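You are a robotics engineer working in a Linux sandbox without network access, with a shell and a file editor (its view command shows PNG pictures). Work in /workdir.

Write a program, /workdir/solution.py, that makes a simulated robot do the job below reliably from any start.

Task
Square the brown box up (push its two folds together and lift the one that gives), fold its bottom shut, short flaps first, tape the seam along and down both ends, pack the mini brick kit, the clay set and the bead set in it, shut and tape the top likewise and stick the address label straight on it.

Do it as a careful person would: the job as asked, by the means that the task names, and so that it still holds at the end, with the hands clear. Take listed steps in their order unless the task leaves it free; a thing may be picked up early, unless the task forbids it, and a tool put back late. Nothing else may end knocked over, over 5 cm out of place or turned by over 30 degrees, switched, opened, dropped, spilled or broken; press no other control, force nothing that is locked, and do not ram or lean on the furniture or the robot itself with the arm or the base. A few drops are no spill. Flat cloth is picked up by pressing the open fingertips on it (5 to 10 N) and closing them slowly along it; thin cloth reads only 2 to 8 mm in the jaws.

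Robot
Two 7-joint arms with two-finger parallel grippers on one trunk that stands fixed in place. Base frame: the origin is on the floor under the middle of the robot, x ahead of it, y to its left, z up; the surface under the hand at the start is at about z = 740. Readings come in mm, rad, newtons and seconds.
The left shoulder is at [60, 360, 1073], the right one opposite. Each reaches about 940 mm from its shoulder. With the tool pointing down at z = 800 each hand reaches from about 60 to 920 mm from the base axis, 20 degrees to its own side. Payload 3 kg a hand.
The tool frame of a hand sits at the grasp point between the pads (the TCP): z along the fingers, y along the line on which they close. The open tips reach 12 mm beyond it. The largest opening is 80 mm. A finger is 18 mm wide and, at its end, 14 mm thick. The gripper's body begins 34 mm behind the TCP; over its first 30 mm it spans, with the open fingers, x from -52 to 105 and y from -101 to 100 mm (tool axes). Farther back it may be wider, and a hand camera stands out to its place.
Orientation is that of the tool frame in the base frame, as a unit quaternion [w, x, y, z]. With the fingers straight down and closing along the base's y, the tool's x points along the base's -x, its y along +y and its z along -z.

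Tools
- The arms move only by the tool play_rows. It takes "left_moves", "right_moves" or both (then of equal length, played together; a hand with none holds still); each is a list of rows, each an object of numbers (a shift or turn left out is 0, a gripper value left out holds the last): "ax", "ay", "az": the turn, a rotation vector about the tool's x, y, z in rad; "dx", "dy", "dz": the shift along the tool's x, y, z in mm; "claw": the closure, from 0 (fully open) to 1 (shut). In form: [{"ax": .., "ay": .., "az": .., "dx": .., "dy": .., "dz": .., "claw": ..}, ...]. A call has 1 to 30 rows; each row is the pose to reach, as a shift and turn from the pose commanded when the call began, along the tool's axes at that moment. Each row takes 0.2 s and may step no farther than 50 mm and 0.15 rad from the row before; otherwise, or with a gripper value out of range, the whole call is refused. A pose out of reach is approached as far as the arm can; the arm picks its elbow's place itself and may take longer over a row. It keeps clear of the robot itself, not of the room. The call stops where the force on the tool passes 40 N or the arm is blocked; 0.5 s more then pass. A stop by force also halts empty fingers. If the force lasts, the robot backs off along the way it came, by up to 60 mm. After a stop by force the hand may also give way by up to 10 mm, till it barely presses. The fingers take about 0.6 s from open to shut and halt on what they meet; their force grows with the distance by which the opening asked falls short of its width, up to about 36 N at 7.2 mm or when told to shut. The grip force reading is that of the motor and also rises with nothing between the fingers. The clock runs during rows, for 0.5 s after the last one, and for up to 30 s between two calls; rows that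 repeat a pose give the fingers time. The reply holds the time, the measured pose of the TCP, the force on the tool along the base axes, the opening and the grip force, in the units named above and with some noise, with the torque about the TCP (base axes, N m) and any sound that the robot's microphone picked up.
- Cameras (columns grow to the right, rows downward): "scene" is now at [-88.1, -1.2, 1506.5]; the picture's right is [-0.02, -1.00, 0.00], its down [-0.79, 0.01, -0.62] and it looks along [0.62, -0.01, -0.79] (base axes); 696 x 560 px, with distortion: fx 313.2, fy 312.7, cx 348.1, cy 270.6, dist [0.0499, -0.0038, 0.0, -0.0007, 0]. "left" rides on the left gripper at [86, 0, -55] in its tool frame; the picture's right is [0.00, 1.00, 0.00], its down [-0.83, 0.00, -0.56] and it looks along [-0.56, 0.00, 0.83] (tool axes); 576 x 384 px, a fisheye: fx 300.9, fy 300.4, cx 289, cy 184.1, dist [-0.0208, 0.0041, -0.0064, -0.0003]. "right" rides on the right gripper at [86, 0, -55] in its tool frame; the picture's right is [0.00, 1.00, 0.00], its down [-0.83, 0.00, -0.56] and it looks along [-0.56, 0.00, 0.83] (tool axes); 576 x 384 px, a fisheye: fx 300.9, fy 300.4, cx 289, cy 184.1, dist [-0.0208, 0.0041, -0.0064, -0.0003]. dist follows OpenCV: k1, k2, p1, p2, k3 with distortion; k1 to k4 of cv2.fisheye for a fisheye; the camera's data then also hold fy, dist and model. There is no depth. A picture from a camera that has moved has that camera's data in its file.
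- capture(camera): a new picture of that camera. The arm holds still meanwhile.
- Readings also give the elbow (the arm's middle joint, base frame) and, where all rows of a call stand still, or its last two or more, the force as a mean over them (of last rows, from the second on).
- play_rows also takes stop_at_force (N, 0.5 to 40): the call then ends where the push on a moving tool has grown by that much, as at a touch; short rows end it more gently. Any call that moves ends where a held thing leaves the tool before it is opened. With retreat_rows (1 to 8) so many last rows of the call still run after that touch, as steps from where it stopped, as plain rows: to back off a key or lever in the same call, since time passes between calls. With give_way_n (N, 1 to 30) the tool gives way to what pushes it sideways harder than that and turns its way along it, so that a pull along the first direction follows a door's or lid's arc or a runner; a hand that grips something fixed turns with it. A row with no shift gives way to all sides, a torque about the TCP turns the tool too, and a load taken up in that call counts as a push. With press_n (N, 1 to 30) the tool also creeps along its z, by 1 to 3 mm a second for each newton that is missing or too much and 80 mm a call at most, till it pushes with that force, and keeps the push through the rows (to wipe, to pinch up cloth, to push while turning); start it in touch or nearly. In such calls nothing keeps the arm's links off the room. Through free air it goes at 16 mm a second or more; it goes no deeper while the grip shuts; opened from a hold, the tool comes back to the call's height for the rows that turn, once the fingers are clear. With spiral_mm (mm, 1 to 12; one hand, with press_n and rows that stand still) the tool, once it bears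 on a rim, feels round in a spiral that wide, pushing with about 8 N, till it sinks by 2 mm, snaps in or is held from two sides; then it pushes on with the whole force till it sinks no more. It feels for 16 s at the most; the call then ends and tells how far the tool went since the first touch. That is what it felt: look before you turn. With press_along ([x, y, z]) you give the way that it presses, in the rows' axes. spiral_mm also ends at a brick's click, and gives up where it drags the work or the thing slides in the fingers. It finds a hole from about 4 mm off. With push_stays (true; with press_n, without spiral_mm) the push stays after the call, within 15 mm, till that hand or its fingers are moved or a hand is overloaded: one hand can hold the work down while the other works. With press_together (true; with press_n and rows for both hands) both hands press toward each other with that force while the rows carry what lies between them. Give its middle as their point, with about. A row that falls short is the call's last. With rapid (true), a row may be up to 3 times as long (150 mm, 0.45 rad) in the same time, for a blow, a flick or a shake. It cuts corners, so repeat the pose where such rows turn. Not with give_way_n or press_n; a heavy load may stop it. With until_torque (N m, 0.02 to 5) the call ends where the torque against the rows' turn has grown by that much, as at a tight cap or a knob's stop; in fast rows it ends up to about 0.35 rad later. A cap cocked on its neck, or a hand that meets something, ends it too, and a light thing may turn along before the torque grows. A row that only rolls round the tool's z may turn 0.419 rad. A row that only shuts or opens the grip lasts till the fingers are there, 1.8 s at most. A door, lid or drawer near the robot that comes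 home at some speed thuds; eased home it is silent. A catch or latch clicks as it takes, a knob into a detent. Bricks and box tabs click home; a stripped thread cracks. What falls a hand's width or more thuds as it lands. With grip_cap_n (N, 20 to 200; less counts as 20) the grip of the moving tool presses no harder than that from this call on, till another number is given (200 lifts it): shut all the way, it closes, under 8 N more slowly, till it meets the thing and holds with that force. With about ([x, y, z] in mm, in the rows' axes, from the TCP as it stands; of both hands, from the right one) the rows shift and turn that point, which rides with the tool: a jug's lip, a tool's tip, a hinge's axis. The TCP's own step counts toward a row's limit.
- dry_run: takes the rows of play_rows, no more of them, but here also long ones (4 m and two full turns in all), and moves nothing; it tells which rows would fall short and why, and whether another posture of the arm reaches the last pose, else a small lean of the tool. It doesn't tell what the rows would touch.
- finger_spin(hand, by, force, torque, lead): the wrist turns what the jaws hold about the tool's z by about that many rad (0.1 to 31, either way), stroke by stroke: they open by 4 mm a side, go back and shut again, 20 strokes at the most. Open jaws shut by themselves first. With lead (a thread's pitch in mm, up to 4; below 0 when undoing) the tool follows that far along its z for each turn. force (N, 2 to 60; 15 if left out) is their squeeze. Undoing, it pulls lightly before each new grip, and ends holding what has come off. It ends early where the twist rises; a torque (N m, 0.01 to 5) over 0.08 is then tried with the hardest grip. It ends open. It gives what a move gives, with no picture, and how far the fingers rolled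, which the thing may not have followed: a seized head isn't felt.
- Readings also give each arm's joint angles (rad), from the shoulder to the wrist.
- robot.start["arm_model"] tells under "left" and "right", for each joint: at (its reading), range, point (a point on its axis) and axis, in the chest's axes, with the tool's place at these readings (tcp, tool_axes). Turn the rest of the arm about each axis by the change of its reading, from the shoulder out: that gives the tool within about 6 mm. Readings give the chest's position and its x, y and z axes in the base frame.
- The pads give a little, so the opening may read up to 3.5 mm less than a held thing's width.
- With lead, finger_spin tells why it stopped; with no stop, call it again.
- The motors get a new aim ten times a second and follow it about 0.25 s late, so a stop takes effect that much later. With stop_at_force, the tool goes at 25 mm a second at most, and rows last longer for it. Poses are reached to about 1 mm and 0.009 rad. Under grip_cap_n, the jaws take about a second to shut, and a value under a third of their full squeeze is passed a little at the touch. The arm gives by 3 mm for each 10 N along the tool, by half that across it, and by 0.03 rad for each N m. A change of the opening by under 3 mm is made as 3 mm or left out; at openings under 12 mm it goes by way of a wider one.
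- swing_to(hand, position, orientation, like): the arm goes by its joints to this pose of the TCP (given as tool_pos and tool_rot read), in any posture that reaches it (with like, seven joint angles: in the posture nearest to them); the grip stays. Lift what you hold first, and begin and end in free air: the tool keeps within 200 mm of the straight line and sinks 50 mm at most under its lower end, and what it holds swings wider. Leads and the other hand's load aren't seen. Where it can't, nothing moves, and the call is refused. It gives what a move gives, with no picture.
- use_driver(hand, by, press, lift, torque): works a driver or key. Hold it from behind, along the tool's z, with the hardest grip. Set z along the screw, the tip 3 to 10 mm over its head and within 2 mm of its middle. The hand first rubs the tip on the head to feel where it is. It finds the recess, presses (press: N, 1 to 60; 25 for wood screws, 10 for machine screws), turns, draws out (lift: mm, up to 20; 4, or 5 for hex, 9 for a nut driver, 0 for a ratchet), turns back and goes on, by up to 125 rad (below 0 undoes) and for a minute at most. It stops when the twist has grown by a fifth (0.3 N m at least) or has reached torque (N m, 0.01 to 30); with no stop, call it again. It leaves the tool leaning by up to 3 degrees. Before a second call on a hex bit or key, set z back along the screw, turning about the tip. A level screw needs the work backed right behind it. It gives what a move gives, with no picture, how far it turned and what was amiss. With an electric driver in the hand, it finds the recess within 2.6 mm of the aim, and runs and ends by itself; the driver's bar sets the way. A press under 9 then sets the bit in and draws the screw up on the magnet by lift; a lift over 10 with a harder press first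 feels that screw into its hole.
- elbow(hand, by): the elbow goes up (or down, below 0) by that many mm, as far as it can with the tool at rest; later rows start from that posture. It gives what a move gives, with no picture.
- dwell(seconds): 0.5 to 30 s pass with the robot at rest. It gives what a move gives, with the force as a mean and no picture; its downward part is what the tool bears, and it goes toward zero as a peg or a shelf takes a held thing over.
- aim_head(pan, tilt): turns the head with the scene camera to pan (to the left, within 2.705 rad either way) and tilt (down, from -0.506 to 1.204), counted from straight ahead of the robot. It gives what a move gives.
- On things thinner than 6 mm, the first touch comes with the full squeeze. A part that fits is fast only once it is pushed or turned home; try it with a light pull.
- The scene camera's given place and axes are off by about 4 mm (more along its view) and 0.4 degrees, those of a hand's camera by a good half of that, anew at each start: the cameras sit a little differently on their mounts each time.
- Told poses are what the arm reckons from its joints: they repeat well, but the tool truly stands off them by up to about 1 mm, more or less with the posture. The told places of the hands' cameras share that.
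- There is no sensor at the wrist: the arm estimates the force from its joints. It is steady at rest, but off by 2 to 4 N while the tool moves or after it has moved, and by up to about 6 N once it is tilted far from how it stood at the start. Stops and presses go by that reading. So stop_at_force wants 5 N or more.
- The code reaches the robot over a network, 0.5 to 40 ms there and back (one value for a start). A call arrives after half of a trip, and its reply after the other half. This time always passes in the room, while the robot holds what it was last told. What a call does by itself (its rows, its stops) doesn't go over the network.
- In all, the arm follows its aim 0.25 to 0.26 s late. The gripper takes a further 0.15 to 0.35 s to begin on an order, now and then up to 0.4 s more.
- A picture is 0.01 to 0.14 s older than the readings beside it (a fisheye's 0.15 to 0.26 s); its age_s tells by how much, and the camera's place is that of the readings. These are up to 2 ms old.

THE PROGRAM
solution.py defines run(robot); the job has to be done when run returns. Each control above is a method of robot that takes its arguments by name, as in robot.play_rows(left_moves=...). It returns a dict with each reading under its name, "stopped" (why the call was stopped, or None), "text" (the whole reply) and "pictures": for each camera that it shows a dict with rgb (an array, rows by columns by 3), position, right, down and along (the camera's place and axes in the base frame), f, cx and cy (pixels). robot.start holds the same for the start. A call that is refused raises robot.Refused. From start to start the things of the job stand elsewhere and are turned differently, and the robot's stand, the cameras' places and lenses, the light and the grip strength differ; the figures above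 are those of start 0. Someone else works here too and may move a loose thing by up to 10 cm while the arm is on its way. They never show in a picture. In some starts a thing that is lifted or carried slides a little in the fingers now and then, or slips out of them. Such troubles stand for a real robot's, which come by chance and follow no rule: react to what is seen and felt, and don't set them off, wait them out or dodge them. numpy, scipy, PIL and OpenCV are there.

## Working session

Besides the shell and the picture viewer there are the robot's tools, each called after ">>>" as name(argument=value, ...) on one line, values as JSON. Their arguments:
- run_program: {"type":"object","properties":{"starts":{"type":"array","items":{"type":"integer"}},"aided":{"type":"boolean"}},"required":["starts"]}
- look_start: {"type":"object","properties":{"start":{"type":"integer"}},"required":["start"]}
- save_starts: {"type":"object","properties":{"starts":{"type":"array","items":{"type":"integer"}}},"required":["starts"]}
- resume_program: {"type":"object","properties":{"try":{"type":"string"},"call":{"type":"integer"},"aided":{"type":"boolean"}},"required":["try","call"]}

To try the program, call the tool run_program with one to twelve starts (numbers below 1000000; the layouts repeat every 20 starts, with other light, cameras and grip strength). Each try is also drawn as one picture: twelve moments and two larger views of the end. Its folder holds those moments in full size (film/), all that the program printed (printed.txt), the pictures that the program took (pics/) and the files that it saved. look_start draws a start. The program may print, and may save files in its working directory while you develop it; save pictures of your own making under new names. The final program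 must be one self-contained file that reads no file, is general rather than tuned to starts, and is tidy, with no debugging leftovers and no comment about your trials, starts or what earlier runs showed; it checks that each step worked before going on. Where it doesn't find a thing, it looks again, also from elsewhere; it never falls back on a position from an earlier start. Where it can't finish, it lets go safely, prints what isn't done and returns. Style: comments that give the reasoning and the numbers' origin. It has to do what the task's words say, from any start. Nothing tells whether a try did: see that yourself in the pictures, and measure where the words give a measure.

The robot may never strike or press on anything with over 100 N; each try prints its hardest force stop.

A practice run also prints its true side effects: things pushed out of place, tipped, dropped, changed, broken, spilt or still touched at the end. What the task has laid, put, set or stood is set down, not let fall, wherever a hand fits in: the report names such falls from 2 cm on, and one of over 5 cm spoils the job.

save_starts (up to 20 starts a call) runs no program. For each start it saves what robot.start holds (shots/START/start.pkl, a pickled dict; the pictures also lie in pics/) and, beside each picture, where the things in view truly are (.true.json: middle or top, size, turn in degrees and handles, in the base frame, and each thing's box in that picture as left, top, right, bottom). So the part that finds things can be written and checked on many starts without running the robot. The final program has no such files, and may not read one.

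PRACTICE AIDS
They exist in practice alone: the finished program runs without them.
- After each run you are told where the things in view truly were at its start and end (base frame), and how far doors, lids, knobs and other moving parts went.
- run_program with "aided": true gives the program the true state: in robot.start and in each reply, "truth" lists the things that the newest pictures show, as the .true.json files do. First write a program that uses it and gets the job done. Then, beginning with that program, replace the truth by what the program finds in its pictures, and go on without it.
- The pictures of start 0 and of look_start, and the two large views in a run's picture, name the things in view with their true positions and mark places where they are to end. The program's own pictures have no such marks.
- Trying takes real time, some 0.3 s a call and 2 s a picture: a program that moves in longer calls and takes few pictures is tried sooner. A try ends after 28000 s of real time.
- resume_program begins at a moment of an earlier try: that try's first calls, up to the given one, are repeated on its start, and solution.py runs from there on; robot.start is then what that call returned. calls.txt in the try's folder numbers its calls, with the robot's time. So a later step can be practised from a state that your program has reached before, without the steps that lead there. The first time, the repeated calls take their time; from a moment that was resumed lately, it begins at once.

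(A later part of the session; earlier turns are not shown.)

```bash
cd /workdir; sed -n 1,380p src/8_job.py
```

```text
# ---------------------------------------------------------------------------------- the job
GIVE = 0.62   # mm by which the two hands together give way to each newton between them
GENTLE = 24   # N of grip for the sets, whose card gives from about 35 N on


class Job:
    """The steps of the task.  Each looks again before it touches, and checks what it has done."""

    def __init__(self, robot):
        self.rig = Rig(robot)
        self.flat = FlatBox()
        self.sets = [set_of(name) for name in SETS]  # those that are not packed yet
        self.gun = Thing("tape gun", "red", GUN_RED, GUN_BODY)
        self.label, self.leaflet = Label(), Leaflet()
        self.box = self.edge = None
        self.gun_home = None  # where the gun belongs, while it is away from there
        self.unloaded = {}  # each hand's force reading in free air
        self.held = {}      # for a hand that holds something: the way back to that thing's place

    @property
    def fixed(self):
        return [thing for thing in (self.gun, self.label, self.leaflet) if thing.place is not None]

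    @property
    def box_thing(self):
        return self.box.obstacle() if self.box else self.flat

    @property
    def plan(self):
        return Planner(self.rig, self.edge, self.gun, self.fixed, self.sets)

    # ------------------------------------------------------------------------------ looking
    def home(self, *hands, shift=(0, 0, 0)):
        self.rig.enter({hand: [shifted(HOME[hand], shift)] for hand in hands or HANDS}, claw=0)

    def search(self, things):
        """Looks for the things from above, and from other places till they are all found.  Gives the last views."""
        for shift in ((0, 0, 0), (-90, 70, 40), (90, -70, 40), (0, -260, 0), (0, 220, 0)):
            self.home(shift=shift)
            views = self.rig.look("scene", *HANDS)
            things = [thing for thing in things if not thing.find(views)]
            if not set(things) - {self.leaflet}:
                return views
        raise Trouble(f"the {things[0].name} was not found")

    def survey(self):
        """Finds everything.  The far scene camera errs by up to 20 mm, so it is first made to agree with the hands'."""
        self.rig.call("aim_head", pan=-0.25, tilt=0.95)
        scene, *near = self.search([self.flat])
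        places = [self.flat.place for views in ([scene], near) if self.flat.find(views)]
        if len(places) == 2:
            self.rig.shifts["scene"] = self.rig.shifts.get("scene", 0.0) + (places[1] - places[0]) * (1, 1, 0)
        self.edge = table_edge(self.search([self.flat, *self.sets, self.gun, self.label, self.leaflet])[0])

    def still_there(self, thing, *cameras):
        """Looks from close by.  Tells whether the thing is near enough to where it was for the hands to go on."""
        before = thing.place
        if not thing.find(self.rig.look(*cameras)):
            self.search([thing])
            return False
        return apart(thing.place, before) < 18

    def see_box(self, before=None, loose=5.0):
        """Measures the box from above, with a hand's camera on either side of it.  `before` is what to expect."""
        before = before or self.box
        for shift in ((0, 0, 0), (-60, 50, 50), (60, -50, 50)):
            self.rig.enter({hand: [shifted(vantage(before.place, hand), shift)] for hand in HANDS}, claw=0)
            views = self.rig.look("scene", *HANDS)
            box, match = before.refit(views, loose=loose)
            for dx, dy in sorted(itertools.product(range(-100, 101, 50), repeat=2), key=norm)[1:]:
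                if match > 0.6:
                    break
                box, match = max((box, match), before.moved(before.place + (dx, dy, 0)).refit(views, 30, loose),
                                 key=lambda pair: pair[1])
            if match > 0.5:
                self.box = box
                return
        raise Trouble("the box does not stand as it should")

    def box_stayed(self):
        """A look from where the hands are.  That sees too little to measure by, but shows if the box was moved."""
        box, match = self.box.refit(self.rig.look("scene", *HANDS), 15)
        return match > 0.4 and apart(box.place, self.box.place) < 14

    # ------------------------------------------------------------------------------ the sets
    def take(self, thing, onward):
        """Picks a set up with the hand that can also follow onward(grasp).  Gives the hand and its grasp."""
        rig, (width, height), bumped = self.rig, SETS[thing.name][2:], False
        others = [other for other in self.sets + self.fixed + [self.box_thing] if other is not thing]
        plan = Planner(rig, self.edge, self.gun, others, [thing])
        for _ in range(7):
            score, hand, grasp, paths = plan.grasp(thing, thing.place, onward)
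            goal, bumped = plan.freer_place(thing, onward) if score < 0 or bumped else None, False
            if goal is not None:
                self.drag(thing, goal, *plan.fingertips(thing, goal))
                continue
            rig.enter(paths, claw=1 - (width + 14) / 80)
            try:
                if not self.close_in(thing, hand, grasp):
                    continue
                pose = grasp_at(thing.place, grasp)
                rig.move({hand: [raised(pose, TABLE + 56), pose]}, stop_at_force=12)
                rig.grip(hand, 1, GENTLE)
                rig.go({hand: shifted(pose, Z * 30)}, 10)
                if height - 6 < rig.opening(hand) < width + 6:  # after a fall it may lie on its side
                    self.held[hand] = [raised(pose, 900), pose]
                    return hand, grasp
                if rig.opening(hand) > 8:
                    rig.go({hand: pose}, 10)
                    self.let_go(hand, 14)
            except Stopped:
                bumped = rig.opening(hand) > width + 6
            rig.go({hand: shifted(rig.aim[hand], Z * 75)})
            self.search([thing])
        raise Trouble(f"the {thing.name} could not be picked up")

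    def drag(self, thing, goal, hand, *spot):
        """Slides a set that is hemmed in or too far off, under the fingertips of one hand."""
        rig = self.rig

        def over(height, place=None):
            return {hand: shifted(on_set(thing, thing.place if place is None else place, *spot), Z * height)}

        rig.enter(alone(hand, [over(90)[hand], over(0)[hand], over(0, goal)[hand]]), 0.9)
        rig.go(over(90))
        if not self.still_there(thing, "scene", hand):
            return
        rig.go(over(10), 25)
        height = rig.feel(over, lambda: rig.force(hand)[2], 6, np.arange(4, -8, -1.5))
        if height is not None:
            rig.go(over(height, goal), 8)
            thing.place = goal
        rig.go(over(90), 25)
        self.search([thing])

    def close_in(self, thing, hand, grasp):
        """Comes down on a set, looking till just before the fingers reach it.  Tells whether it stayed in its place."""
        for height, cameras, options in ((120, ("scene", hand), {}), (62, (hand,), {"stop_at_force": 12})):
            self.rig.move({hand: [peering(grasp_at(thing.place, grasp), height)]}, **options)
            if not self.still_there(thing, *cameras):
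                return False
        return True

    def let_go(self, hand, room):
        """Opens the fingers by `room` mm."""
        self.rig.grip(hand, max(0, 1 - (self.rig.opening(hand) + room) / 80), GENTLE)
        self.held.pop(hand, None)

    def check_grip(self, hand, thing):
        """Fingers that have lost their load shut all the way."""
        if self.rig.opening(hand) < 8:
            del self.held[hand]
            raise Trouble(f"the {thing.name} slipped out of the fingers")

    def set_down(self, hand, way, room):
        """Carries what a hand holds along a way that ends on the table, and lets go when the table bears it."""
        rig, pose = self.rig, way[-1]
        way = way[:-1] + [shifted(pose, Z * 16)]
        level = [raised(rig.aim[hand], way[0][0][2]), raised(way[0], rig.aim[hand][0][2])]
        if rig.choices({hand: level + way}, staying=[hand])[0][0] < 0.03:
            rig.enter({hand: way})
            level = []
        rig.move({hand: level + way[:1]}, 35)
        rig.move({hand: way[1:]}, 20)
        rig.feel(lambda height: {hand: shifted(pose, Z * height)}, lambda: rig.force(hand)[2], 5, (13, 10, 7, 4, 2, 0, -2, -4))
        self.let_go(hand, room)
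        rig.go({hand: shifted(pose, Z * 100)}, 30)

    def make_room(self, points, *coming):
        """Sets aside the sets that lie among the points, or that a box in a coming place would hem in."""
        boxes = [box.obstacle() for box in coming]
        for thing in self.sets:
            if self.plan.in_the_way(thing, points, boxes):
                place = self.plan.aside(thing, points, boxes + [self.box_thing])
                hand, grasp = self.take(thing, lambda grasp: [grasp_at(place, grasp)])
                self.set_down(hand, [raised(grasp_at(place, grasp), 875), grasp_at(place, grasp)], 14)
                thing.place = place

    def splay(self):
        rig = self.rig
        self.approach(lambda: both(splay(self.box)), 0.5)
        poses = splay(self.box)
        rig.move(both(poses[:3]), 25)
        rig.move(both(poses[3:]), 7)
        self.box = self.box.with_flaps(0, -87)

    def pack_set(self):
        rig, thing = self.rig, self.sets[0]
        self.see_box()

        def lowered(grasp, height):
            """The hand over the box, turned whichever way round is nearer to how it picks the set up."""
            return min((into_box(self.box, thing.name, grasp, end, height) for end in (1, -1)),
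                       key=lambda pose: round(-pose[1][:, 0] @ grasp_at(thing.place, grasp)[1][:, 0], 1))

        hand, grasp = self.take(thing, lambda grasp: [lowered(grasp, 190), lowered(grasp, 0)])

        def over(height):
            return {hand: lowered(grasp, height)}

        try:
            rig.move({hand: [raised(rig.aim[hand], 1010), raised(over(0)[hand], 1010)]}, 35)
            rig.go(over(75), 25)
            self.check_grip(hand, thing)
            rig.move(both([over(21)]), stop_at_force=10)
            rig.feel(over, lambda: rig.force(hand)[2], 5, (17, 13, 9, 6, 3, 1, -1, -3, -5))
            self.let_go(hand, 9)
        except Trouble:  # a set that slips out over the box may well have fallen into its place
            rig.call("dwell", seconds=1)
            if rig.opening(hand) > 8:
                raise
            self.held.pop(hand, None)
            rig.move({hand: [raised(rig.aim[hand], 1010), raised(over(0)[hand], 1010)]})
        rig.go(over(110), 25)
        if not self.box.holds(thing, rig.look(hand)):
            raise Trouble(f"the {thing.name} is not seen in the box")
        self.sets.remove(thing)

    # ------------------------------------------------------------------------------ squaring
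    def slide(self, goal):
        """Slides the flat box under the fingertips of both hands."""
        rig, place = self.rig, self.flat.place
        rig.enter(both([on_flat(place, 100), on_flat(place, 0), on_flat(goal, 0)]), claw=0.2)
        rig.go(on_flat(place, 100))
        if not self.still_there(self.flat, "scene", *HANDS):
            return
        place = self.flat.place
        rig.go(on_flat(place, 12), 30)
        height = rig.feel(lambda height: on_flat(place, height), lambda: min(rig.force(hand)[2] for hand in HANDS),
                          7, np.arange(6, -9, -1.5))
        if height is not None:
            rig.move(both([on_flat(place + (goal - place) * share, height) for share in (0.25, 0.5, 0.75, 1)]), 8)
            self.flat.place = goal
        rig.go(on_flat(self.flat.place, 100), 25)
        self.still_there(self.flat, "scene", *HANDS)

    def reach_folds(self):
        """Brings the hands over the two folds, after making room for them."""
        for _ in range(6):
            place = self.plan.flat_place(self.flat.place)
            self.make_room(np.vstack([Planner.flat_points(place), Planner.slide_points(self.flat.place, place)]))
            if norm(place - self.flat.place) > 1:
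                self.slide(place)
                continue
            self.rig.enter(squaring(place), claw=0.4)
            self.rig.go(folds(place, squeeze=-16, height=100))
            if self.still_there(self.flat, "scene", *HANDS):
                return
        raise Trouble("there is no room to square the box")

    def squeeze(self, u):
        """The force with which the hands press toward each other."""
        return (self.rig.force("left") - self.rig.force("right")) @ u / 2

    def open_up(self):
        """Pushes the folds together and lifts the right one, till the box stands open."""
        rig, place = self.rig, self.flat.place
        u, level = heading(place[2]), 0.0

        def hands(angle, overlap, height=0.0):
            return folds(place, angle, overlap, level + height)

        def span():
            return (rig.pose("left")[0] - rig.pose("right")[0]) @ u

        # The crease is only 3.5 mm over the table, so the table's own height is felt first.
        rig.move(both([hands(FLAT_ANGLE, -20, height) for height in (25, 6)]), 25)
        rig.feel(lambda height: {"left": hands(FLAT_ANGLE, -20, height)["left"]}, lambda: rig.force("left")[2], 5,
                 np.arange(2.5, -6, -1.5))
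        level = rig.pose("left")[0][2] + 0.8 - hands(FLAT_ANGLE, -20)["left"][0][2]
        for force in (28, 33, 37):
            rig.go(hands(FLAT_ANGLE, -16), 3)
            free = self.squeeze(u)
            overlap = rig.feel(lambda overlap: hands(FLAT_ANGLE, overlap), lambda: self.squeeze(u), 8, np.arange(-2, 21, 3.0))
            if overlap is None:
                raise Trouble("the hands did not meet the box's folds")
            touch = overlap - GIVE * (self.squeeze(u) - free)
            rig.go(hands(7, touch + GIVE * 10), 6)
            shut = span()
            rig.go(hands(7, touch + GIVE * force), 4)  # the walls part at 13 to 24 N
            rig.move(both([hands(14, touch + GIVE * 17), hands(21, touch + GIVE * 10)]), 7)
            if shut - span() > 7.5:  # the hands come 10 mm nearer on a box that opens, 5 mm on one that only tilts
                break
            rig.move(both([hands(7, touch + 3), hands(FLAT_ANGLE, touch + 3, 2)]), 8)
        else:
            raise Trouble("the box's folds did not give")
        rig.move(both([hands(angle, touch + np.interp(angle, (21, 45), (6, 1.5))) for angle in range(25, 91, 5)]), 10)

    def set_creases(self):
        """Shears the box well past square, so that its creases spring back to square and no farther."""
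        rig, box = self.rig, opened(self.flat.place)
        rig.go({"right": overfold(box, -8)[0]}, 8)
        sunk = rig.feel(lambda sunk: {"right": overfold(box, sunk)[0]}, lambda: rig.force("right")[2], 8, np.arange(-4, 19, 2.0))
        rig.move({"left": stepping_back(rig.aim["left"], box)}, 35)
        rig.move({"right": overfold(box, sunk or 0)}, 7)
        rig.call("dwell", seconds=6)
        way = overfold(box)
        rig.move({"right": way[::-1]}, 9)
        rig.move({"right": [shifted(way[0], Z * 10 - box.u * 12), shifted(way[0], Z * 130 - box.u * 30)]}, 25)
        self.see_box(box)

    # ------------------------------------------------------------------------------ turning the box
    def approach(self, paths, claw, prepare=tuple):
        """Brings the hands to the start of paths(), and again if the box is then seen to have been moved.

        prepare() may put hands over that start beforehand, in postures of its choice; it gives their names.
        """
        for last in (False, True):
            planned = paths()
            self.make_room(sweep(planned))
            staying = prepare()
            self.rig.enter(planned, claw, [hand for hand in HANDS if hand not in staying], staying)
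            self.rig.go({hand: path[0] for hand, path in planned.items()})
            if last or self.box_stayed():
                return
            self.see_box()

    def carry(self, planned):
        """Takes the box by its end walls and sets it down as planned."""
        rig = self.rig

        def renewed():
            return Carry(self.box, planned.goal, planned.roll)

        self.make_room(Planner.carry_points(planned))
        self.approach(lambda: renewed().whole(), Carry.CLAW)
        carry = renewed()
        rig.move(both(carry.arrive()), 25)
        gap = rig.feel(lambda gap: carry.hands(0, gap), lambda: self.squeeze(carry.box.u), 8, np.arange(4, -12, -1.5))
        if gap is None:
            raise Trouble("the hands did not meet the box's ends")
        way = carry.travel(gap)
        try:
            rig.go(way[0], 20)
            rig.move(both(way), 25)
        except Stopped:  # a fall would knock the box out of square, so it goes back the way it came
            done = np.argmin([norm(poses["left"][1] - rig.aim["left"][1]) for poses in way[:-1]])
            rig.move(both(way[done::-1] + [carry.hands(0, gap, 12)]), 15)
            self.land(carry, 0, gap)
            raise
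        self.land(carry, 1, gap)
        self.box = self.box.moved(carry.goal.place, carry.goal.tilt)
        self.see_box()

    def land(self, carry, share, gap):
        """Lowers the box till the table bears it, and lets go."""
        rig = self.rig
        rise = rig.feel(lambda rise: carry.hands(share, gap, rise), lambda: sum(rig.force(hand)[2] for hand in HANDS),
                        6, np.arange(6, -9, -2.0))
        rise = (rise or 0) + 1
        rig.move(both([carry.hands(share, 3, rise), carry.hands(share, 12, rise)]), 4)
        rig.move(both(carry.leave(share)[1:]), 30)

    def turn_bottom_up(self):
        if self.box.tilt == 90:
            self.carry(self.plan.to_bottom_work(self.box))

    def lay_down(self):
        if self.box.tilt == 180:
            self.carry(self.plan.to_side(self.box))

    def stand_up(self):
        if self.box.tilt == 90:
            self.carry(self.plan.to_upright(self.box))

    def bring_near(self):
        """Draws the upright box to its work place by one flap."""
        rig, goal = self.rig, self.plan.top_work(self.box)

        def way(hand, end):
            boxes = [self.box.moved(self.box.place + (goal.place - self.box.place) * share) for share in np.linspace(0, 1, 5)]
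            return alone(hand, [pinch_flap(self.box, hand, end, 70)] + [pinch_flap(box, hand, end) for box in boxes])

        hand, end = max(itertools.product(HANDS, (1, -1)), key=lambda grip: self.plan.ease(way(*grip)))
        self.make_room(self.plan.work_points(goal), goal.with_flaps(0, -87))
        self.approach(lambda: way(hand, end), 0.3)
        path = way(hand, end)[hand]
        rig.move({hand: path[:2]}, 20)
        rig.grip(hand, 1)
        rig.move({hand: path[2:]}, 10)
```

```bash
cd /workdir; sed -n 381,740p src/8_job.py
```

```text
        rig.grip(hand, 0.5)
        rig.go({hand: shifted(path[-1], Z * 70)}, 25)
        self.box = self.box.moved(goal.place)
        self.see_box()

    # ------------------------------------------------------------------------------ the flaps
    def fold_short_flaps(self):
        """Folds both short flaps in as far as there is room under them, so that they stay down."""
        rig, empty = self.rig, self.box.tilt == 180
        if not empty:
            self.see_box()
        track = SHORT_TRACK + (DEEP_TRACK if empty else [(34, -16)])
        self.approach(lambda: both(short_flaps(self.box, track)), 0)
        poses = short_flaps(self.box, track)
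        rig.move(both(poses[:2]), 25)
        rig.move(both(poses[2:]), 6)
        rig.call("dwell", seconds=1.5)
        rig.move(both(poses[:6:-1] + short_flaps(self.box, [(35, 0), (35, 60)])), 12)
        self.box.flaps[self.box.upper][:2] = 95 if empty else 67

    def hold_down(self, hand, pose, force, first=-3.0):
        """Lowers a hand toward pose(0) till it presses with that force.  It has to get there, within 5 mm."""
        rig, depth = self.rig, first
        while depth < 12:
            rig.go({hand: pose(depth)})
            missing = force - (rig.force(hand)[2] - self.unloaded[hand])
            if missing < 1.5:
                break
            depth += np.clip(0.25 * missing, 1, 2.5)  # the arm gives by about 0.25 mm a newton
        if abs(rig.pose(hand)[0][2] - pose(0)[0][2]) > 5:
            raise Trouble("the flaps do not lie flat")
        return depth

    def unload(self, *hands):
        """Notes what the hands' force readings are in free air."""
        self.unloaded.update({hand: self.rig.force(hand)[2] for hand in hands})

    def press_far_flap(self):
        self.hold_down("right", lambda depth: far_flap(self.box, [(46, 14 - depth)])[0], 16, 6)

    def fold_long_flaps(self):
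        rig = self.rig

        def left_first():
            """The left arm keeps its posture till the tape is on, so it chooses first."""
            rig.untangle(["right"])
            rig.enter(shutting(self.box, self.gun.place), 0, hands=["left"])
            return ["left"]

        self.see_box()
        self.approach(lambda: long_flaps(self.box), {"left": 0, "right": 0.7}, left_first)
        left, right = long_flaps(self.box).values()
        if self.box.splayed:
            count = len(SCOOP_TRACK) + 1
            rig.go({"left": left[1]}, 8)
            rig.move({"right": right[:3]}, 30)
            self.unload("right")
            rig.move({"right": right[3:count]}, 8)
            self.press_far_flap()
            rig.move({"left": left[count:count + 3]}, 25)
            self.unload("left")
            self.take_over(left[count + 3:])
        else:
            count = len(LONG_TRACK)
            rig.move({"left": left[:2], "right": right[:2]}, 25)
            self.unload(*HANDS)
            rig.move({"left": left[2:count], "right": right[2:count]}, 6)
            self.press_far_flap()
            self.take_over(left[count:])

    def take_over(self, way):
        """The left hand brings the near flap down and takes the far one over from the right hand."""
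        rig, box = self.rig, self.box
        rig.move({"left": way}, 8)
        depth = self.hold_down("left", lambda depth: near_flap(box, 90, depth), 15)
        rig.go({"right": shifted(rig.aim["right"], Z * 45 + box.v * 25)}, 12)
        self.hold_down("left", lambda depth: near_flap(box, 90, depth), 19, depth)
        box.flaps[box.upper] = 90
        # The box may have crept meanwhile, and tape takes only within about 15 mm of the seam.
        rig.enter({"right": [shifted(vantage(box.place, "right"), (70, 110, 30))]}, 0.2)
        seen, match = box.refit(rig.look("scene", "right"), spread=6.0, loose=0.5)
        if match > 0.5:
            self.box = seen

    # ------------------------------------------------------------------------------ taping
    def take_gun(self, paths, staying=()):
        """Grips the gun by its handle, in a posture from which the right arm can follow paths()."""
        rig = self.rig
        for _ in range(5):
            rig.enter(paths(), 0.2, [hand for hand in HANDS if hand not in staying], staying)
            rig.go({"right": grasp_at(self.gun.place, (GUN_GRIP + Z * 110, lean(X)))})
            before = self.gun.place
            if not self.gun.find(rig.look("right")):
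                rig.rise(["right"])
                self.gun.find(rig.look("right", "scene"))
                continue
            if apart(self.gun.place, before) > 18:
                continue
            # The fingers come down behind the roll and go up to it; 4 mm too far only shifts the gun.
            pose, ahead = grasp_at(self.gun.place, GUN_GRASP), heading(self.gun.place[2])
            try:
                rig.go({"right": shifted(pose, Z * 45 - ahead * 14)})
                rig.move({"right": [shifted(pose, -ahead * 14)]}, stop_at_force=12)
                rig.grip("right", 0.6)
                rig.go({"right": shifted(pose, ahead * 4)}, 4)
                rig.grip("right", 1)
            except Stopped:
                rig.grip("right", 0.2)
                continue
            if abs(rig.opening("right") - 22) < 3:
                self.gun_home = self.gun.place if self.gun_home is None else self.gun_home
                back = gun_way(self.box, self.gun_home)[::-1]
                self.held["right"] = [raised(back[0], self.box.top[2] + 230), *back]
                rig.move({"right": gun_way(self.box, self.gun.place)[1:]}, 25)
                return
            rig.grip("right", 0.2)
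        raise Trouble("the tape gun could not be picked up")

    def fetch_gun(self):
        self.take_gun(lambda: taping(self.box, self.gun.place), ["left"])

    def roller(self, along, up, facing, pitch, depth):
        """The gun's roller on the point (along, up) of a face, the hand aimed `depth` mm past it.

        `facing` is the way the face looks: 0 toward +u, 90 up, 180 toward -u.
        """
        normal = self.box.u * cosd(facing) + Z * sind(facing)
        return {"right": shifted(gun_pose(self.box, along, up, pitch), normal * (ROLLER_RADIUS - depth))}

    def gun_load(self):
        """Force and torque on the gun hand, each in units of its reading's scatter (1.3 N, 0.12 N m), and its opening."""
        return np.r_[self.rig.force("right") / 1.3, self.rig.torque("right") / 0.12, self.rig.opening("right")]

    def roller_push(self, facing):
        """The push on the roller that best explains the change in force and torque.

        A weak grip is prised open by 4 N across the gun and then pushes no harder, so opening counts as push too.
        """
        normal, change = self.box.u * cosd(facing) + Z * sind(facing), self.gun_load() - self.rest
        lever = self.rig.aim["right"][1] @ GUN_GRASP[1].T @ (GUN_ROLLER - GUN_GRIP) / 1000
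        per_newton = np.r_[normal / 1.3, np.cross(lever, normal) / 0.12]
        return change[:6] @ per_newton / (per_newton @ per_newton) + 2.5 * max(change[6] - 0.1, 0)

    def roll(self, stations, facing, start, force=7):
        """Feels for a face from the depth `start` on, then rolls through stations (along, up, pitch) with 7 N.

        The hand gives by 0.25 mm a newton, and by 1.1 mm more when the push is across the 190 mm long gun.
        """
        rig, depth = self.rig, start

        def give(pitch):
            return 0.25 + 1.1 * cosd(pitch + facing - 80) ** 2

        along, up, pitch = stations[0]
        for _ in range(14):
            rig.go(self.roller(along, up, facing, pitch, depth), 9)
            if self.roller_push(facing) > 5:
                break
            depth += max(1.2, 2 * give(pitch))
        else:
            raise Trouble("the tape gun did not meet the box")
        touch = depth - give(pitch) * self.roller_push(facing)
        for along, up, pitch in stations:
            depth = touch + force * give(pitch)
            rig.go(self.roller(along, up, facing, pitch, depth), 9)
            touch += np.clip((force - self.roller_push(facing)) * give(pitch) * 0.5, -2, 1.2)
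        return touch

    def start_tape(self):
        """Lays the tape up the first end and far enough along the seam to hold the flaps."""
        rig = self.rig
        rig.move({"right": gun_over(self.box)}, 35)
        rig.move(both([self.roller(-HALF_LONG, -LEG, 0, FIRST_PITCH, depth) for depth in (-30, -10)]), 25)
        if abs(rig.opening("right") - 22) > 2:
            raise Trouble("the tape gun has slipped in the fingers")
        self.rest, rig.sounds = self.gun_load(), ""
        touch = self.roll([(-HALF_LONG, up, FIRST_PITCH) for up in np.linspace(-LEG, -4, 5)], 0, -6)
        if "rip" not in rig.sounds:  # tape rips off the roll only where it takes
            rig.go(self.roller(-HALF_LONG, -4, 0, FIRST_PITCH, -30), 15)
            raise Trouble("the tape did not take on the box's end")
        # Pressed round the corner, the roller would catch on the ends of the long flaps.
        rig.move(both([self.roller(-HALF_LONG, -3, 0, FIRST_PITCH, touch)]
                      + [self.roller(touch - HALF_LONG, 0, facing, FIRST_PITCH - facing / 5, -1)
                         for facing in (10, 35, 62, 90)]), 6)
        self.touch = self.roll([(along, 0, 68) for along in (-117, -110, -103, -96)], 90, -0.5, 10)

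    def make_way(self):
        """The tape holds the flaps now, so the left hand moves off the seam and only keeps the box in place."""
        rig, box = self.rig, self.box
        rig.move({"left": [shifted(rig.aim["left"], Z * 16), beside_seam(box, 18), beside_seam(box, 8)]}, 12)
        self.unload("left")
        self.hold_down("left", lambda depth: beside_seam(box, -depth), 16)

    def finish_tape(self):
        rig = self.rig
        touch = self.roll([(along, 0, np.interp(along, (-96, 118), (68, 40))) for along in np.linspace(-96, 118, 13)],
                          90, self.touch + 2, 9)
        rig.move(both([self.roller(HALF_LONG, -touch, facing, np.interp(facing, (90, 180), (40, LAST_PITCH)), -depth)
                       for facing, depth in ((90, 0), (115, 1), (145, 3), (180, 4))]
                      + [self.roller(HALF_LONG, -10, 180, LAST_PITCH, -4)]), 6)
        self.rest = self.gun_load()
        for force in (7, 11):  # tape rips off the roll every 20 mm, but only where it takes
            touch = self.roll([(HALF_LONG, up, LAST_PITCH) for up in (-10, -20)], 180, -2, force)
            rig.sounds = ""
            self.touch = self.roll([(HALF_LONG, up, LAST_PITCH) for up in np.linspace(-20, -LEG, 4)], 180, touch + 1, force)
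            if "rip" in rig.sounds:
                break

    def cut_tape(self):
        """Tips the gun till its blade is heard to cut."""
        rig, box = self.rig, self.box
        for pitch in (16, 24, *range(30, 66, 5)):
            rig.go(self.roller(HALF_LONG, -LEG, 180, pitch, self.touch + 3))
            if "snap" in rig.sounds or self.roller_push(180) > 15:
                break
        rig.go(self.roller(HALF_LONG, -LEG, 180, pitch, -40), 12)
        rig.go({"right": raised(gun_way(box, self.gun_home)[-1], box.top[2])}, 25)
        rig.go({"left": beside_seam(box, 60)}, 15)
        if "rip" not in rig.sounds or "snap" not in rig.sounds:
            raise Trouble("the tape was not laid and cut at the box's end")

    def return_gun(self):
        """Puts the gun back where it was taken from, also when it has fallen on the way."""
        if self.gun_home is None:
            return
        if "right" not in self.held and apart(self.gun.place, self.gun_home) > 25:
            self.take_gun(lambda: alone("right", gun_way(self.box, self.gun.place) + gun_way(self.box, self.gun_home)[::-1]))
        if "right" in self.held:
            self.check_grip("right", self.gun)
            self.set_down("right", self.held["right"][1:], 42)
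        self.gun.place = self.gun_home
        self.gun_home = None

    # ------------------------------------------------------------------------------ the label
    def peel_label(self):
        """Takes the label off its feeder.  Gives the hand that holds it and the way round that hand is."""
        rig = self.rig
        self.see_box()
        for _ in range(5):
            hand, side = max(itertools.product(HANDS, (1, -1)), key=lambda grip: (grip[0] == "left") * 0.01 + min(
                self.plan.ease(alone(grip[0], peeling(self.label.place, grip[1]))), 0.1))
            way = peeling(self.label.place, side)
            rig.enter(alone(hand, way), 0.6)
            rig.go({hand: way[0]})
            if not self.still_there(self.label, hand):
                continue
            way = peeling(self.label.place, side)
            rig.move({hand: way[:4]}, 12)
            rig.grip(hand, 1)
            rig.move({hand: way[4:7]}, 8)
            rig.move({hand: way[7:]}, 25)
            if self.label.gone(rig.look(hand)):
                return hand, side
            rig.grip(hand, 0.6)
        raise Trouble("the label could not be taken off its feeder")

    def stick_label(self):
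        rig = self.rig
        hand, side = self.peel_label()
        way = laying(self.box, hand, side)
        rig.enter(alone(hand, way))
        rig.move({hand: way[:2]}, 30)
        rig.move({hand: way[2:8]}, 6)
        rig.call("dwell", seconds=1)
        rig.grip(hand, 0.9)
        rig.move({hand: way[8:]}, 5)

    def press_label(self):
        """Dabs the label on all over with 10 N.  A stroke would drag the box along."""
        rig, box = self.rig, self.box

        def way(hand, end):
            return alone(hand, [on_label(box, end, along, height) for along, height in ((0, 25), (-45, 0), (45, 0))])

        hand, end = max(itertools.product(HANDS, (1, -1)), key=lambda grip: self.plan.ease(way(*grip)))
        rig.enter(way(hand, end), 0.5)
        rig.move({hand: [on_label(box, end, 0, height) for height in (25, 6)]}, 25)
        self.unload(hand)
        depth = self.hold_down(hand, lambda depth: on_label(box, end, 0, -depth), 10)
        for claw, stops in ((0.5, (-24, -46, 24, 46)), (0.95, (38, 0, -38))):
            rig.go({hand: shifted(rig.aim[hand], Z * 10)}, 10)
            rig.grip(hand, claw)
            for along in stops:
                rig.move({hand: [raised(rig.aim[hand], box.top[2] + 20)]
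                          + [on_label(box, end, along, height) for height in (8, 4, 2, 0, -depth / 2, -depth, -depth)]}, 12)
        rig.go({hand: shifted(rig.aim[hand], Z * 40)}, 20)

    def check_label(self):
        self.see_box()
        box = self.box
        stuck = Thing("address label", "white", [self.label.shape[0] + Z * (2 * HALF_HIGH - FEEDER_HEIGHT)])
        stuck.place = goal = vec(*label_middle(box)[:2], box.place[2])
        if not stuck.find(self.rig.look("scene", *HANDS)) or norm((stuck.place - goal)[:2]) > 25:
            raise Trouble("the label is not seen in its place on the box")
        if abs(wrap(stuck.place[2] - goal[2], 180)) > 5:
            raise Trouble("the label is not straight")

    # ------------------------------------------------------------------------------ the whole
    def stages(self):
        """What has to be done, and the steps that do it.  A stage that fails is begun again."""
        tape = [self.fold_long_flaps, self.fetch_gun, self.start_tape, self.make_way, self.finish_tape, self.cut_tape]
        return [("find the things", [self.survey]),
                ("square the box up", [self.reach_folds, self.open_up, self.set_creases]),
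                ("turn its bottom up", [self.turn_bottom_up]),
                ("fold the bottom's short flaps", [self.fold_short_flaps]),
                ("shut and tape the bottom", tape), ("put the tape gun back", [self.return_gun]),
                ("lay the box down", [self.lay_down]), ("stand it up", [self.stand_up]),
                ("draw it near", [self.bring_near]), ("open its top wide", [self.splay]),
                *[(f"pack the {name}", [self.pack_set]) for name in SETS],
                ("fold the top's short flaps", [self.fold_short_flaps]),
                ("shut and tape the top", tape), ("put the tape gun back", [self.return_gun]),
                ("stick the label on", [self.stick_label]),
                ("press the label on", [self.press_label, self.check_label])]

    def clear_hands(self):
        """Lifts the hands off the work, puts back what they hold and opens them."""
        rig = self.rig
        for hand in HANDS:
            with contextlib.suppress(Trouble, rig.robot.Refused):
                rig.go({hand: shifted(rig.pose(hand), Z * 30)}, 10)
                rig.rise([hand])
                if hand in self.held and rig.opening(hand) > 8:
                    self.set_down(hand, self.held[hand], 14)
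                self.let_go(hand, 80)

    def look_again(self):
        """After a failure nothing is taken to be where it was."""
        self.search([self.gun] + [self.flat] * (self.box is None))
        self.return_gun()
        if self.box:
            self.see_box(loose=25)
        self.search(self.sets)

    def work(self):
        stages = self.stages()
        for done, (what, steps) in enumerate(stages):
            for attempt in range(3):
                try:
                    if attempt:
                        self.look_again()
                    for step in steps:
                        step()
                    break
                except (Trouble, self.rig.robot.Refused) as trouble:
                    print(f"Could not {what}: {trouble}.")
                    self.clear_hands()
            else:
                print("Not done: " + "; ".join(what for what, _ in stages[done:]) + ".")
                return
        print("The box is packed, taped and labelled.")


def run(robot):
    Job(robot).work()
```

```bash
cd /workdir; cat src/5_paths.py
```

```text
# ---------------------------------------------------------------------------------- the paths
# Each function gives poses, most of them for both hands as {hand: [pose, ...]}.  The planner checks
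# the very poses that are played later.
TOE, HEEL = vec(-9, 0, 12), vec(9, 0, 12)  # the fingertips' edges away from the camera and on its side
SIDES = {"left": 1, "right": -1}           # the left hand takes the box's +u end and its near side
HOME = {"left": (vec(490, 120, 1120), lean(X, -20)), "right": (vec(500, -440, 1120), lean(X, -20))}


class Laden(dict):
    """Paths on which both hands hold one load, so that neither arm may get stuck."""


def both(poses):
    """From a list of {hand: pose} to {hand: list of poses}."""
    return {hand: [pose[hand] for pose in poses] for hand in poses[0]}


def alone(hand, path):
    """Paths for one hand at work and the other 300 mm or more to its side."""
    other = HANDS[1 - HANDS.index(hand)]
    outward = SIDES[other] * Y
    crowding = max((p - HOME[other][0]) @ outward for p, _ in path) + 300
    return {hand: path, other: [shifted(HOME[other], outward * max(crowding, 0))] * len(path)}


def vantage(place, hand):
    """A hand beside a place, from where its camera looks down on it."""
    x = min(place[0] + 55, 540)
    return vec(x, place[1] + SIDES[hand] * 240, 1130), lean(X, (place[0] + 55 - x) / 6 - 20)


def folds(place, angle=FLAT_ANGLE, squeeze=0.0, height=0.0):
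    """Fingers at the two folds of the flat box at `place`, as it opens to a parallelogram of `angle`.

    A push on a board's outer corner holds the box shut, one on the crease opens it.  So the left
    fingers lean forward and put their edge on the crease, 3.5 mm over the table, and the right ones
    lean back, off the lower corner.  The right fold rises straight up and the left one is pushed under
    it, so that the hands and the box keep to the patch of table that the flat box covered.  Meanwhile
    it is held just off the table, on which it would wedge.  From 80 degrees on, the left wall leans on that
    gripper's body instead of its fingers, so that the box is past upright (about 103 degrees) at `angle` 90.
    """
    u = heading(place[2])
    height += np.interp(angle, (7, 14, 45, 80), (0, 4, 4, 0))
    left = vec(place[0], place[1], TABLE + height) + u * (FLAT_LONG - min(170 * (1 - cosd(angle)), 130) - squeeze / 2)
    tip = float(np.interp(angle, (35, 70), (8, 28)))  # keeps the gripper's body off the rising wall
    back, below = (float(np.interp(angle, (10, 45, 90), values)) for values in ((10, 0, 0), (7, 7, 12)))
    span = 240 + 170 * cosd(angle) + 2 * BOARD * sind(angle) + 10 * sind(back) - squeeze
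    return {"left": put(left + Z * (0.7 + 18 * sind(tip)), lean(-u, tip), TOE),
            "right": put(left - u * span + Z * (BOARD + 170 * sind(angle) - below), lean(u, -back), TOE)}


def on_flat(place, height):
    """Both hands' fingertips over the flat box's walls, to slide it by."""
    u = heading(place[2])
    return {hand: put(vec(place[0], place[1], TABLE + 10 + height) + s * u * 110, lean(-s * u), 12 * Z)
            for hand, s in SIDES.items()}


def opened(place):
    """Where `folds` leaves the box."""
    centre = vec(place[0], place[1], 0) + heading(place[2]) * (FLAT_LONG - 130 - HALF_LONG)
    return Box((centre[0], centre[1], place[2]), 90)


def overfold(box, sunk=0.0):
    """The right hand's body rides on the top wall and shears the lying box over to 135 degrees.

    It begins `sunk` mm lower than the top of the square box, as the walls already lean.
    """
    foot = vec(box.place[0], box.place[1], TABLE) - box.u * (HALF_LONG - BOARD)
    heights = np.interp(range(0, 41, 5), (0, 25, 40), (139 - sunk, 135, 126))
    return [(foot + box.u * (2.5 * tip - 13) + Z * up, lean(box.u, -tip)) for tip, up in zip(range(0, 41, 5), heights)]


def stepping_back(pose, box):
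    """The left hand's way out from under the leaning box."""
    return [shifted(pose, box.u * 30 + Z * 15), shifted(pose, box.u * 110 + Z * 270)]


def squaring(place):
    """The hands' whole way from over the flat box till its creases are set."""
    paths = both([folds(place, squeeze=-16, height=height) for height in (110, 0)]
                 + [folds(place, angle) for angle in range(15, 91, 15)])
    shear, away = overfold(opened(place)), stepping_back(paths["left"][-1], opened(place))
    return {"left": paths["left"] + away + away[-1:] * len(shear), "right": paths["right"] + shear[:1] * 2 + shear}


class Carry:
    """The box between the fingertips of both hands, on its way from one place and tilt to another.

    The hands lean in by 43 degrees, the least that keeps their bodies off the end walls, and roll with
    the box about its long axis.  `spot` is the point of the end wall that they hold (across, along the
    tube): as high as it can be at both ends of the way, which keeps the hands above the other things.
    """

    SPOTS = {(90, 180): (-35, -15), (180, 90): (-35, -15), (90, 0): (-45, 26)}
    CLAW = 0.62
    LIFT = TABLE + 255  # turning, the flaps' corners sweep a circle of 163 mm, which has to pass over the feeder

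    def __init__(self, box, goal, roll):
        self.box, self.goal, self.roll = box, goal, roll
        self.spot = self.SPOTS[box.tilt, goal.tilt]

    def hands(self, share, gap, rise=0.0, height=None):
        """Both hands when that share of the way is done, `gap` off the walls."""
        centre = self.box.centre + (self.goal.centre - self.box.centre) * share
        centre[2] = (centre[2] if height is None else height) + rise
        u = heading(self.box.place[2] + (self.goal.place[2] - self.box.place[2]) * share)
        tilt = (self.goal.tilt - self.box.tilt) * share
        point = centre + turn(u, self.box.tilt + tilt) @ (np.cross(u, Z) * self.spot[0] + Z * self.spot[1])
        return {hand: put(point + s * u * (HALF_LONG + gap), turn(u, self.roll + tilt) @ lean(-s * u, 43), TOE)
                for hand, s in SIDES.items()}

    def arrive(self):
        return [self.hands(0, 45, 110), self.hands(0, 16, 25), self.hands(0, 8)]

    def travel(self, gap):
        return [self.hands(share, gap, height=self.LIFT) for share in np.linspace(0, 1, 7)] + [self.hands(1, gap, 12)]

    def leave(self, share):
        return [self.hands(share, 12), self.hands(share, 18, 25), self.hands(share, 45, 110)]

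    def whole(self):
        return Laden(both(self.arrive() + self.travel(0) + self.leave(1)))


def first_hold(place):
    """The hands' way to the ends of the box that was squared at `place`."""
    box = opened(place)
    return Laden(both(Carry(box, box.moved(box.place, 180), -20).arrive()))


def pinch_flap(box, hand, end, height=0.0):
    """A hand astride the upper edge of its own long flap of the upright box, the camera toward one end."""
    return (box.centre - SIDES[hand] * box.v * (HALF_WIDE - BOARD / 2) + Z * (LONG_HINGE + FLAP - 10 + height),
            lean(end * box.u))


def on_flap(angle, radius, thickness=BOARD / 2):
    """(inward, up) from a flap's crease to a point on its outer face, when it is folded in by `angle`."""
    return radius * sind(angle) - thickness * cosd(angle), radius * cosd(angle) + thickness * sind(angle)


def short_flaps(box, track):
    """Open hands, upright, whose inner fingers follow a track (inward, up) from the short flaps' creases."""
    crease = box.centre + Z * SHORT_HINGE
    return [{hand: put(crease + s * box.u * (HALF_LONG - BOARD / 2 - inward) + Z * up, lean(box.v), vec(0, -s * 54, 12))
             for hand, s in SIDES.items()} for inward, up in track]


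def far_flap(box, track):
    """The right hand, whose fingertips follow a track (inward, up) from the far long flap's crease.

    It leans away more and more, which leaves the left hand room to come down on the seam.
    """
    crease = box.centre + Z * LONG_HINGE + box.v * (HALF_WIDE - BOARD / 2) - box.u * 55
    return [put(crease - box.v * inward + Z * up, lean(-box.v, np.interp(inward, (-30, 30), (30, 42))), TOE)
            for inward, up in track]


# Fingertips go round with a flap instead of sliding on it: rubber on card grips too well to slide under load.
SHORT_TRACK = [(-20, 125), (-9, 55), (8, 54), (22, 46), (33, 30), (37, 12), (37, 0), (35, -12)]
DEEP_TRACK = [(33, -24), (30, -30), (26, -33), (22, -35)]  # on to 170 degrees: a crease gives back 42 % of its fold
LONG_TRACK = [(-45, 115), (-9, 58), (10, 56), (28, 45), (42, 25), (46, 9)]
# A splayed flap is taken from below: the fingertips come in so low that they miss its edge, then rise under it.
SCOOP_TRACK = [(-110, 110), (-102, -24), (-73, -24)] + [on_flap(angle, radius) for angle, radius in (
    (-92, 73), (-74, 73), (-56, 73), (-38, 72), (-20, 68), (-2, 62))] + LONG_TRACK[2:]


def splay(box):
    """Both hands bend the long flaps outward from inside, and then rise off them.

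    They begin leaning, which keeps the wrists apart, and end upright, which keeps the cameras off the flaps.
    """
    track = [(-60, 170, 16), (14, 115, 16), (13, 56, 16)]
    track += [(*on_flap(-angle, np.interp(angle, (10, 60), (54, 46)), -2), max(0, 16 - angle / 3))
              for angle in (10, 30, 50, 70, 90, 110, 130, 145)]
    crease = box.centre + Z * LONG_HINGE
    return [{hand: put(crease - s * box.v * (HALF_WIDE - BOARD / 2 - inward) + Z * up, lean(s * box.v, tip), HEEL)
             for hand, s in SIDES.items()} for inward, up, tip in track + [(-34, -24, 0), (-40, -5, 0), (-40, 60, 0)]]


def over_short_flaps(box, height):
    """The open left hand with a finger on the end of each short flap, leaning away from the far side."""
    return put(box.centre + Z * (SHORT_HINGE + height) - box.v * 42, lean(box.v, 20), TOE)


def near_flap(box, angle, press=0.0):
    """The open left hand with one finger on the near long flap and one past its edge, as the flap stands at `angle`.

    When the flap is down, the second finger lies on the far flap, so one hand holds both.  The hand
    leans to the near side by 38 degrees, under the right arm that will reach across for the taping.
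    """
    crease = box.centre + Z * (LONG_HINGE - press) - box.v * (HALF_WIDE - BOARD / 2) - box.u * 52
    across, normal = box.v * sind(angle) + Z * cosd(angle), Z * sind(angle) - box.v * cosd(angle)
    y = box.u * cosd(20) + across * sind(20)
    z = lean(box.v * cosd(20) - box.u * sind(20), 38)[:, 2]
    z = unit(z - y * (y @ z))
    x = np.cross(y, z)
    radius = np.interp(angle, (-108, -30, 0, 45, 90), (96, 86, 80, 84, 93))  # the first finger stays 12 mm inside the edge
    return put(crease + across * radius + normal * (BOARD / 2 + 9 * abs(x @ normal)), np.column_stack([x, y, z]), 12 * Z)


def near_way(box):
    """The left hand's way to the near flap, standing or splayed, and round with it till it is nearly down."""
    if not box.splayed:
        poses = [near_flap(box, angle) for angle in (-8, 12, 34, 52, 52, 64, 75, 85)]
        return [shifted(poses[0], Z * 50 - box.v * 25)] + poses
    poses = [near_flap(box, angle) for angle in (-108, *range(-90, 76, 15), 85)]
    return [shifted(poses[0], Z * 135 - box.v * 35), shifted(poses[0], -box.v * 30)] + poses


def long_flaps(box):
    """The right hand folds the far flap and holds it while the left one brings the near flap down.

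    The empty box would slide away from one hand, so standing flaps are begun together.  Splayed ones
    take turns, and the left hand holds the short flaps down till the far one lies on them.
    """
    right, left = far_flap(box, LONG_TRACK), near_way(box)
    if box.splayed:
        right = far_flap(box, SCOOP_TRACK[:1] + SCOOP_TRACK)
        left = [over_short_flaps(box, height) for height in [55] + [0] * len(SCOOP_TRACK) + [110]] + left
    return {"left": left, "right": right + right[-1:] * (len(left) - len(right))}


def beside_seam(box, height):
    """The left hand on the near flap, clear of the 60 mm wide gun that runs along the seam."""
    return put(box.top - box.v * 58 + box.u * 10 + Z * height, lean(box.v, 45), HEEL)


# The gun's weight can turn it in the fingers till its handle lies under the camera, 18.5 degrees from
# square.  So it is taken with the hand already leaning that way.
GUN_GRASP = (GUN_GRIP, lean(X, 17.5))
LEG = 49  # the tape goes this far down each end: nearly half-way, where the other side's tape ends
# Tape takes from about 4 N on, and a weak grip is prised open by 0.65 N m.  On the first end the gun
# hangs, and the finger at its roll braces it.  On the last end it lies as flat as the gripper's body
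# allows over the table, which makes the push's lever short.
FIRST_PITCH, LAST_PITCH = 86, 8


def gun_pose(box, along, up, pitch):
    """The hand that holds the gun with its roller's axis `along` the seam (from the middle) and `up` from the top.

    The gun runs from the +u end to the -u end.  `pitch` is the angle between its handle and that way.
    """
    x, y = box.u * cosd(pitch) - Z * sind(pitch), box.u * sind(pitch) + Z * cosd(pitch)
    R = np.column_stack([x, y, np.cross(x, y)])
    return box.top - box.u * along + Z * up + R @ (GUN_GRASP[0] - GUN_ROLLER), R @ GUN_GRASP[1]


def grasp_at(place, grasp):
    """A pose given in a thing's axes, when that thing lies at `place`."""
    R = turn(Z, place[2])
    return vec(place[0], place[1], TABLE) + R @ grasp[0], R @ grasp[1]


def gun_level(box, along, beyond, height):
    """The gun as it is carried, `beyond` the seam.

    Its handle lies on the lower finger and its roll leans on the upper one, so friction need not bear its 5 N.
    """
    position, R = gun_pose(box, along, 0, -15)
    return vec(*(position + box.v * beyond)[:2], height), R


def gun_way(box, place):
    """The hand that holds the gun, from its place till it is turned up, as low over the table as the hand can be."""
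    take = grasp_at(place, GUN_GRASP)
    return [take, shifted(take, Z * 45), gun_level(box, 200, 70, TABLE + 145)]


def gun_over(box):
    """The gun's way on from there: past the hand on the flaps, and down in front of the first end."""
    height = box.top[2] + 135
    return [gun_level(box, 200, 70, height), gun_level(box, -185, 50, height),
            shifted(gun_pose(box, -185, 80, 35), box.v * 25), gun_pose(box, -175, 10, FIRST_PITCH)]


def peering(pose, height):
    """A hand over its grasp on a set, but 25 mm along it, which brings the set's near end well into the camera's picture."""
    return shifted(raised(pose, TABLE + height), pose[1][:, 0] * 25)


def set_grasp(thing, place, end, others):
    """How a set at `place` is held across its middle, with the camera toward one end; and the room that leaves.

    The big ones are held by only their top 11 mm, as that lets them reach farthest into the box.  The
    hand is rolled a little where that keeps its body off a neighbour.
    """
    width = SETS[thing.name][2]
    grasps = [(Z * up, turn(X, roll) @ lean(end * X))
              for up in ((26, 35) if thing.name == "bead set" else (41,)) for roll in (0, 6, -6)]
    poses = [grasp_at(place, grasp) for grasp in grasps]
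    rooms = [min(others.room(swept([peering(pose, 62), pose], hand_points(width + 14))), 5) for pose in poses]
    return grasps[np.argmax(rooms)], max(rooms)


def on_set(thing, place, along, R):
    """Fingertips on the top of a set at `place`, so far along it from its middle."""
    return put(vec(place[0], place[1], TABLE + SETS[thing.name][3]) + heading(place[2]) * along, R, TOE)


def into_box(box, name, grasp, end, height):
    """The hand that holds a set `height` over the place where it lets go.

    The gripper's body is wider than the box, so the two big sets are lowered till it meets the rim.
    They go side by side, with the hand rolled by 7 degrees so that the body's inner end dips into the
    box.  The small one goes across on top, between the ends of the short flaps, with the body inside.
    """
    if name == "bead set":
        return vec(*box.place[:2], TABLE + 2 * BOARD + 40 + height) + grasp[0], lean(end * box.v)
    side = -1 if name == "brick kit" else 1
    return box.top + box.v * side * 28 + Z * (height - 42), turn(box.u, -7 * side) @ lean(end * box.u)


def gun_run(box):
    """The gun's way up the first end, along the seam and down the other end, roughly."""
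    return [gun_pose(box, *stop) for stop in (
        (-165, -LEG, FIRST_PITCH), (-135, -LEG, FIRST_PITCH), (-135, 0, FIRST_PITCH), (-96, 12, 68), (-96, 12, 68),
        (123, 12, 40), (135, -10, LAST_PITCH), (135, -LEG, LAST_PITCH), (140, -LEG, 55), (175, -LEG, 55))]


def taping(box, gun, lead=()):
    """Both hands till the gun is back in its place.

    The left one follows `lead`, holds the flaps and later makes way; the right one fetches the gun and tapes.
    """
    fetch, run = gun_way(box, gun), gun_over(box) + gun_run(box)
    return {"left": [*lead] + [near_flap(box, 90)] * (len(fetch) + 9) + [beside_seam(box, 0)] * (len(fetch) + 6),
            "right": [raised(fetch[0], 1100)] * (len(lead) + 1) + fetch + run + fetch[::-1]}


def shutting(box, gun):
    """The left arm folds and holds the flaps in one posture; the right one has one for the flap and one for the gun."""
    flaps = long_flaps(box)
    return [taping(box, gun, flaps["left"]), flaps]


PINCH = 16  # mm of the label that go between the pads, of the 24 that stand out from the feeder


def edge_on(tip, toward, pitch, side):
    """A hand with one finger over the other, its tip at `tip`, that points `pitch` below a level direction."""
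    z, x = toward * cosd(pitch) - Z * sind(pitch), side * np.cross(Z, toward)
    return put(tip, np.column_stack([x, np.cross(z, x), z]), 12 * Z)


def peeling(place, side):
    """The hand's way to the label's free end, and off the feeder with it.

    It points 42 degrees down, which keeps its body off the table.  The fingertips come in from behind, rise as
    the label's end tips into the pads' plane (there they shut), and peel it up and toward its far end.
    """
    out = heading(place[2])
    tip = vec(place[0], place[1], TABLE + FEEDER_HEIGHT) + out * (LABEL_LENGTH / 2 - PINCH)
    return [edge_on(tip + out * back + Z * up, -out, 42, side) for back, up in (
        (40, 60), (40, 0), (0, 0), (-5, 17), (-10, 31), (-17, 48), (-25, 72), (-28, 120), (-28, 215))]


def label_middle(box):
    """The leaflet shows the label along the seam, in the middle of one flap."""
    return box.top - box.v * 43


def laying(box, hand, side):
    """The label hangs from the fingers till its far end touches, and is laid back from there.

    After the eighth pose the fingers open and slip off its end.  At 55 degrees the gripper's body just
    passes the box's end.
    """
    back = SIDES[hand] * box.u
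    return [edge_on(label_middle(box) + back * along + Z * up, -back, 55, side) for along, up in (
        (-20, 140), (-20, 100), (-18, 90), (-6, 82), (6, 70), (16, 56), (24, 42), (30, 27),
        (38, 23), (48, 22), (65, 24), (75, 60))]


def on_label(box, end, along, height):
    """Upright fingers, side by side across the label."""
    return put(label_middle(box) + box.u * along + Z * height, lean(end * box.u), 12 * Z)
```

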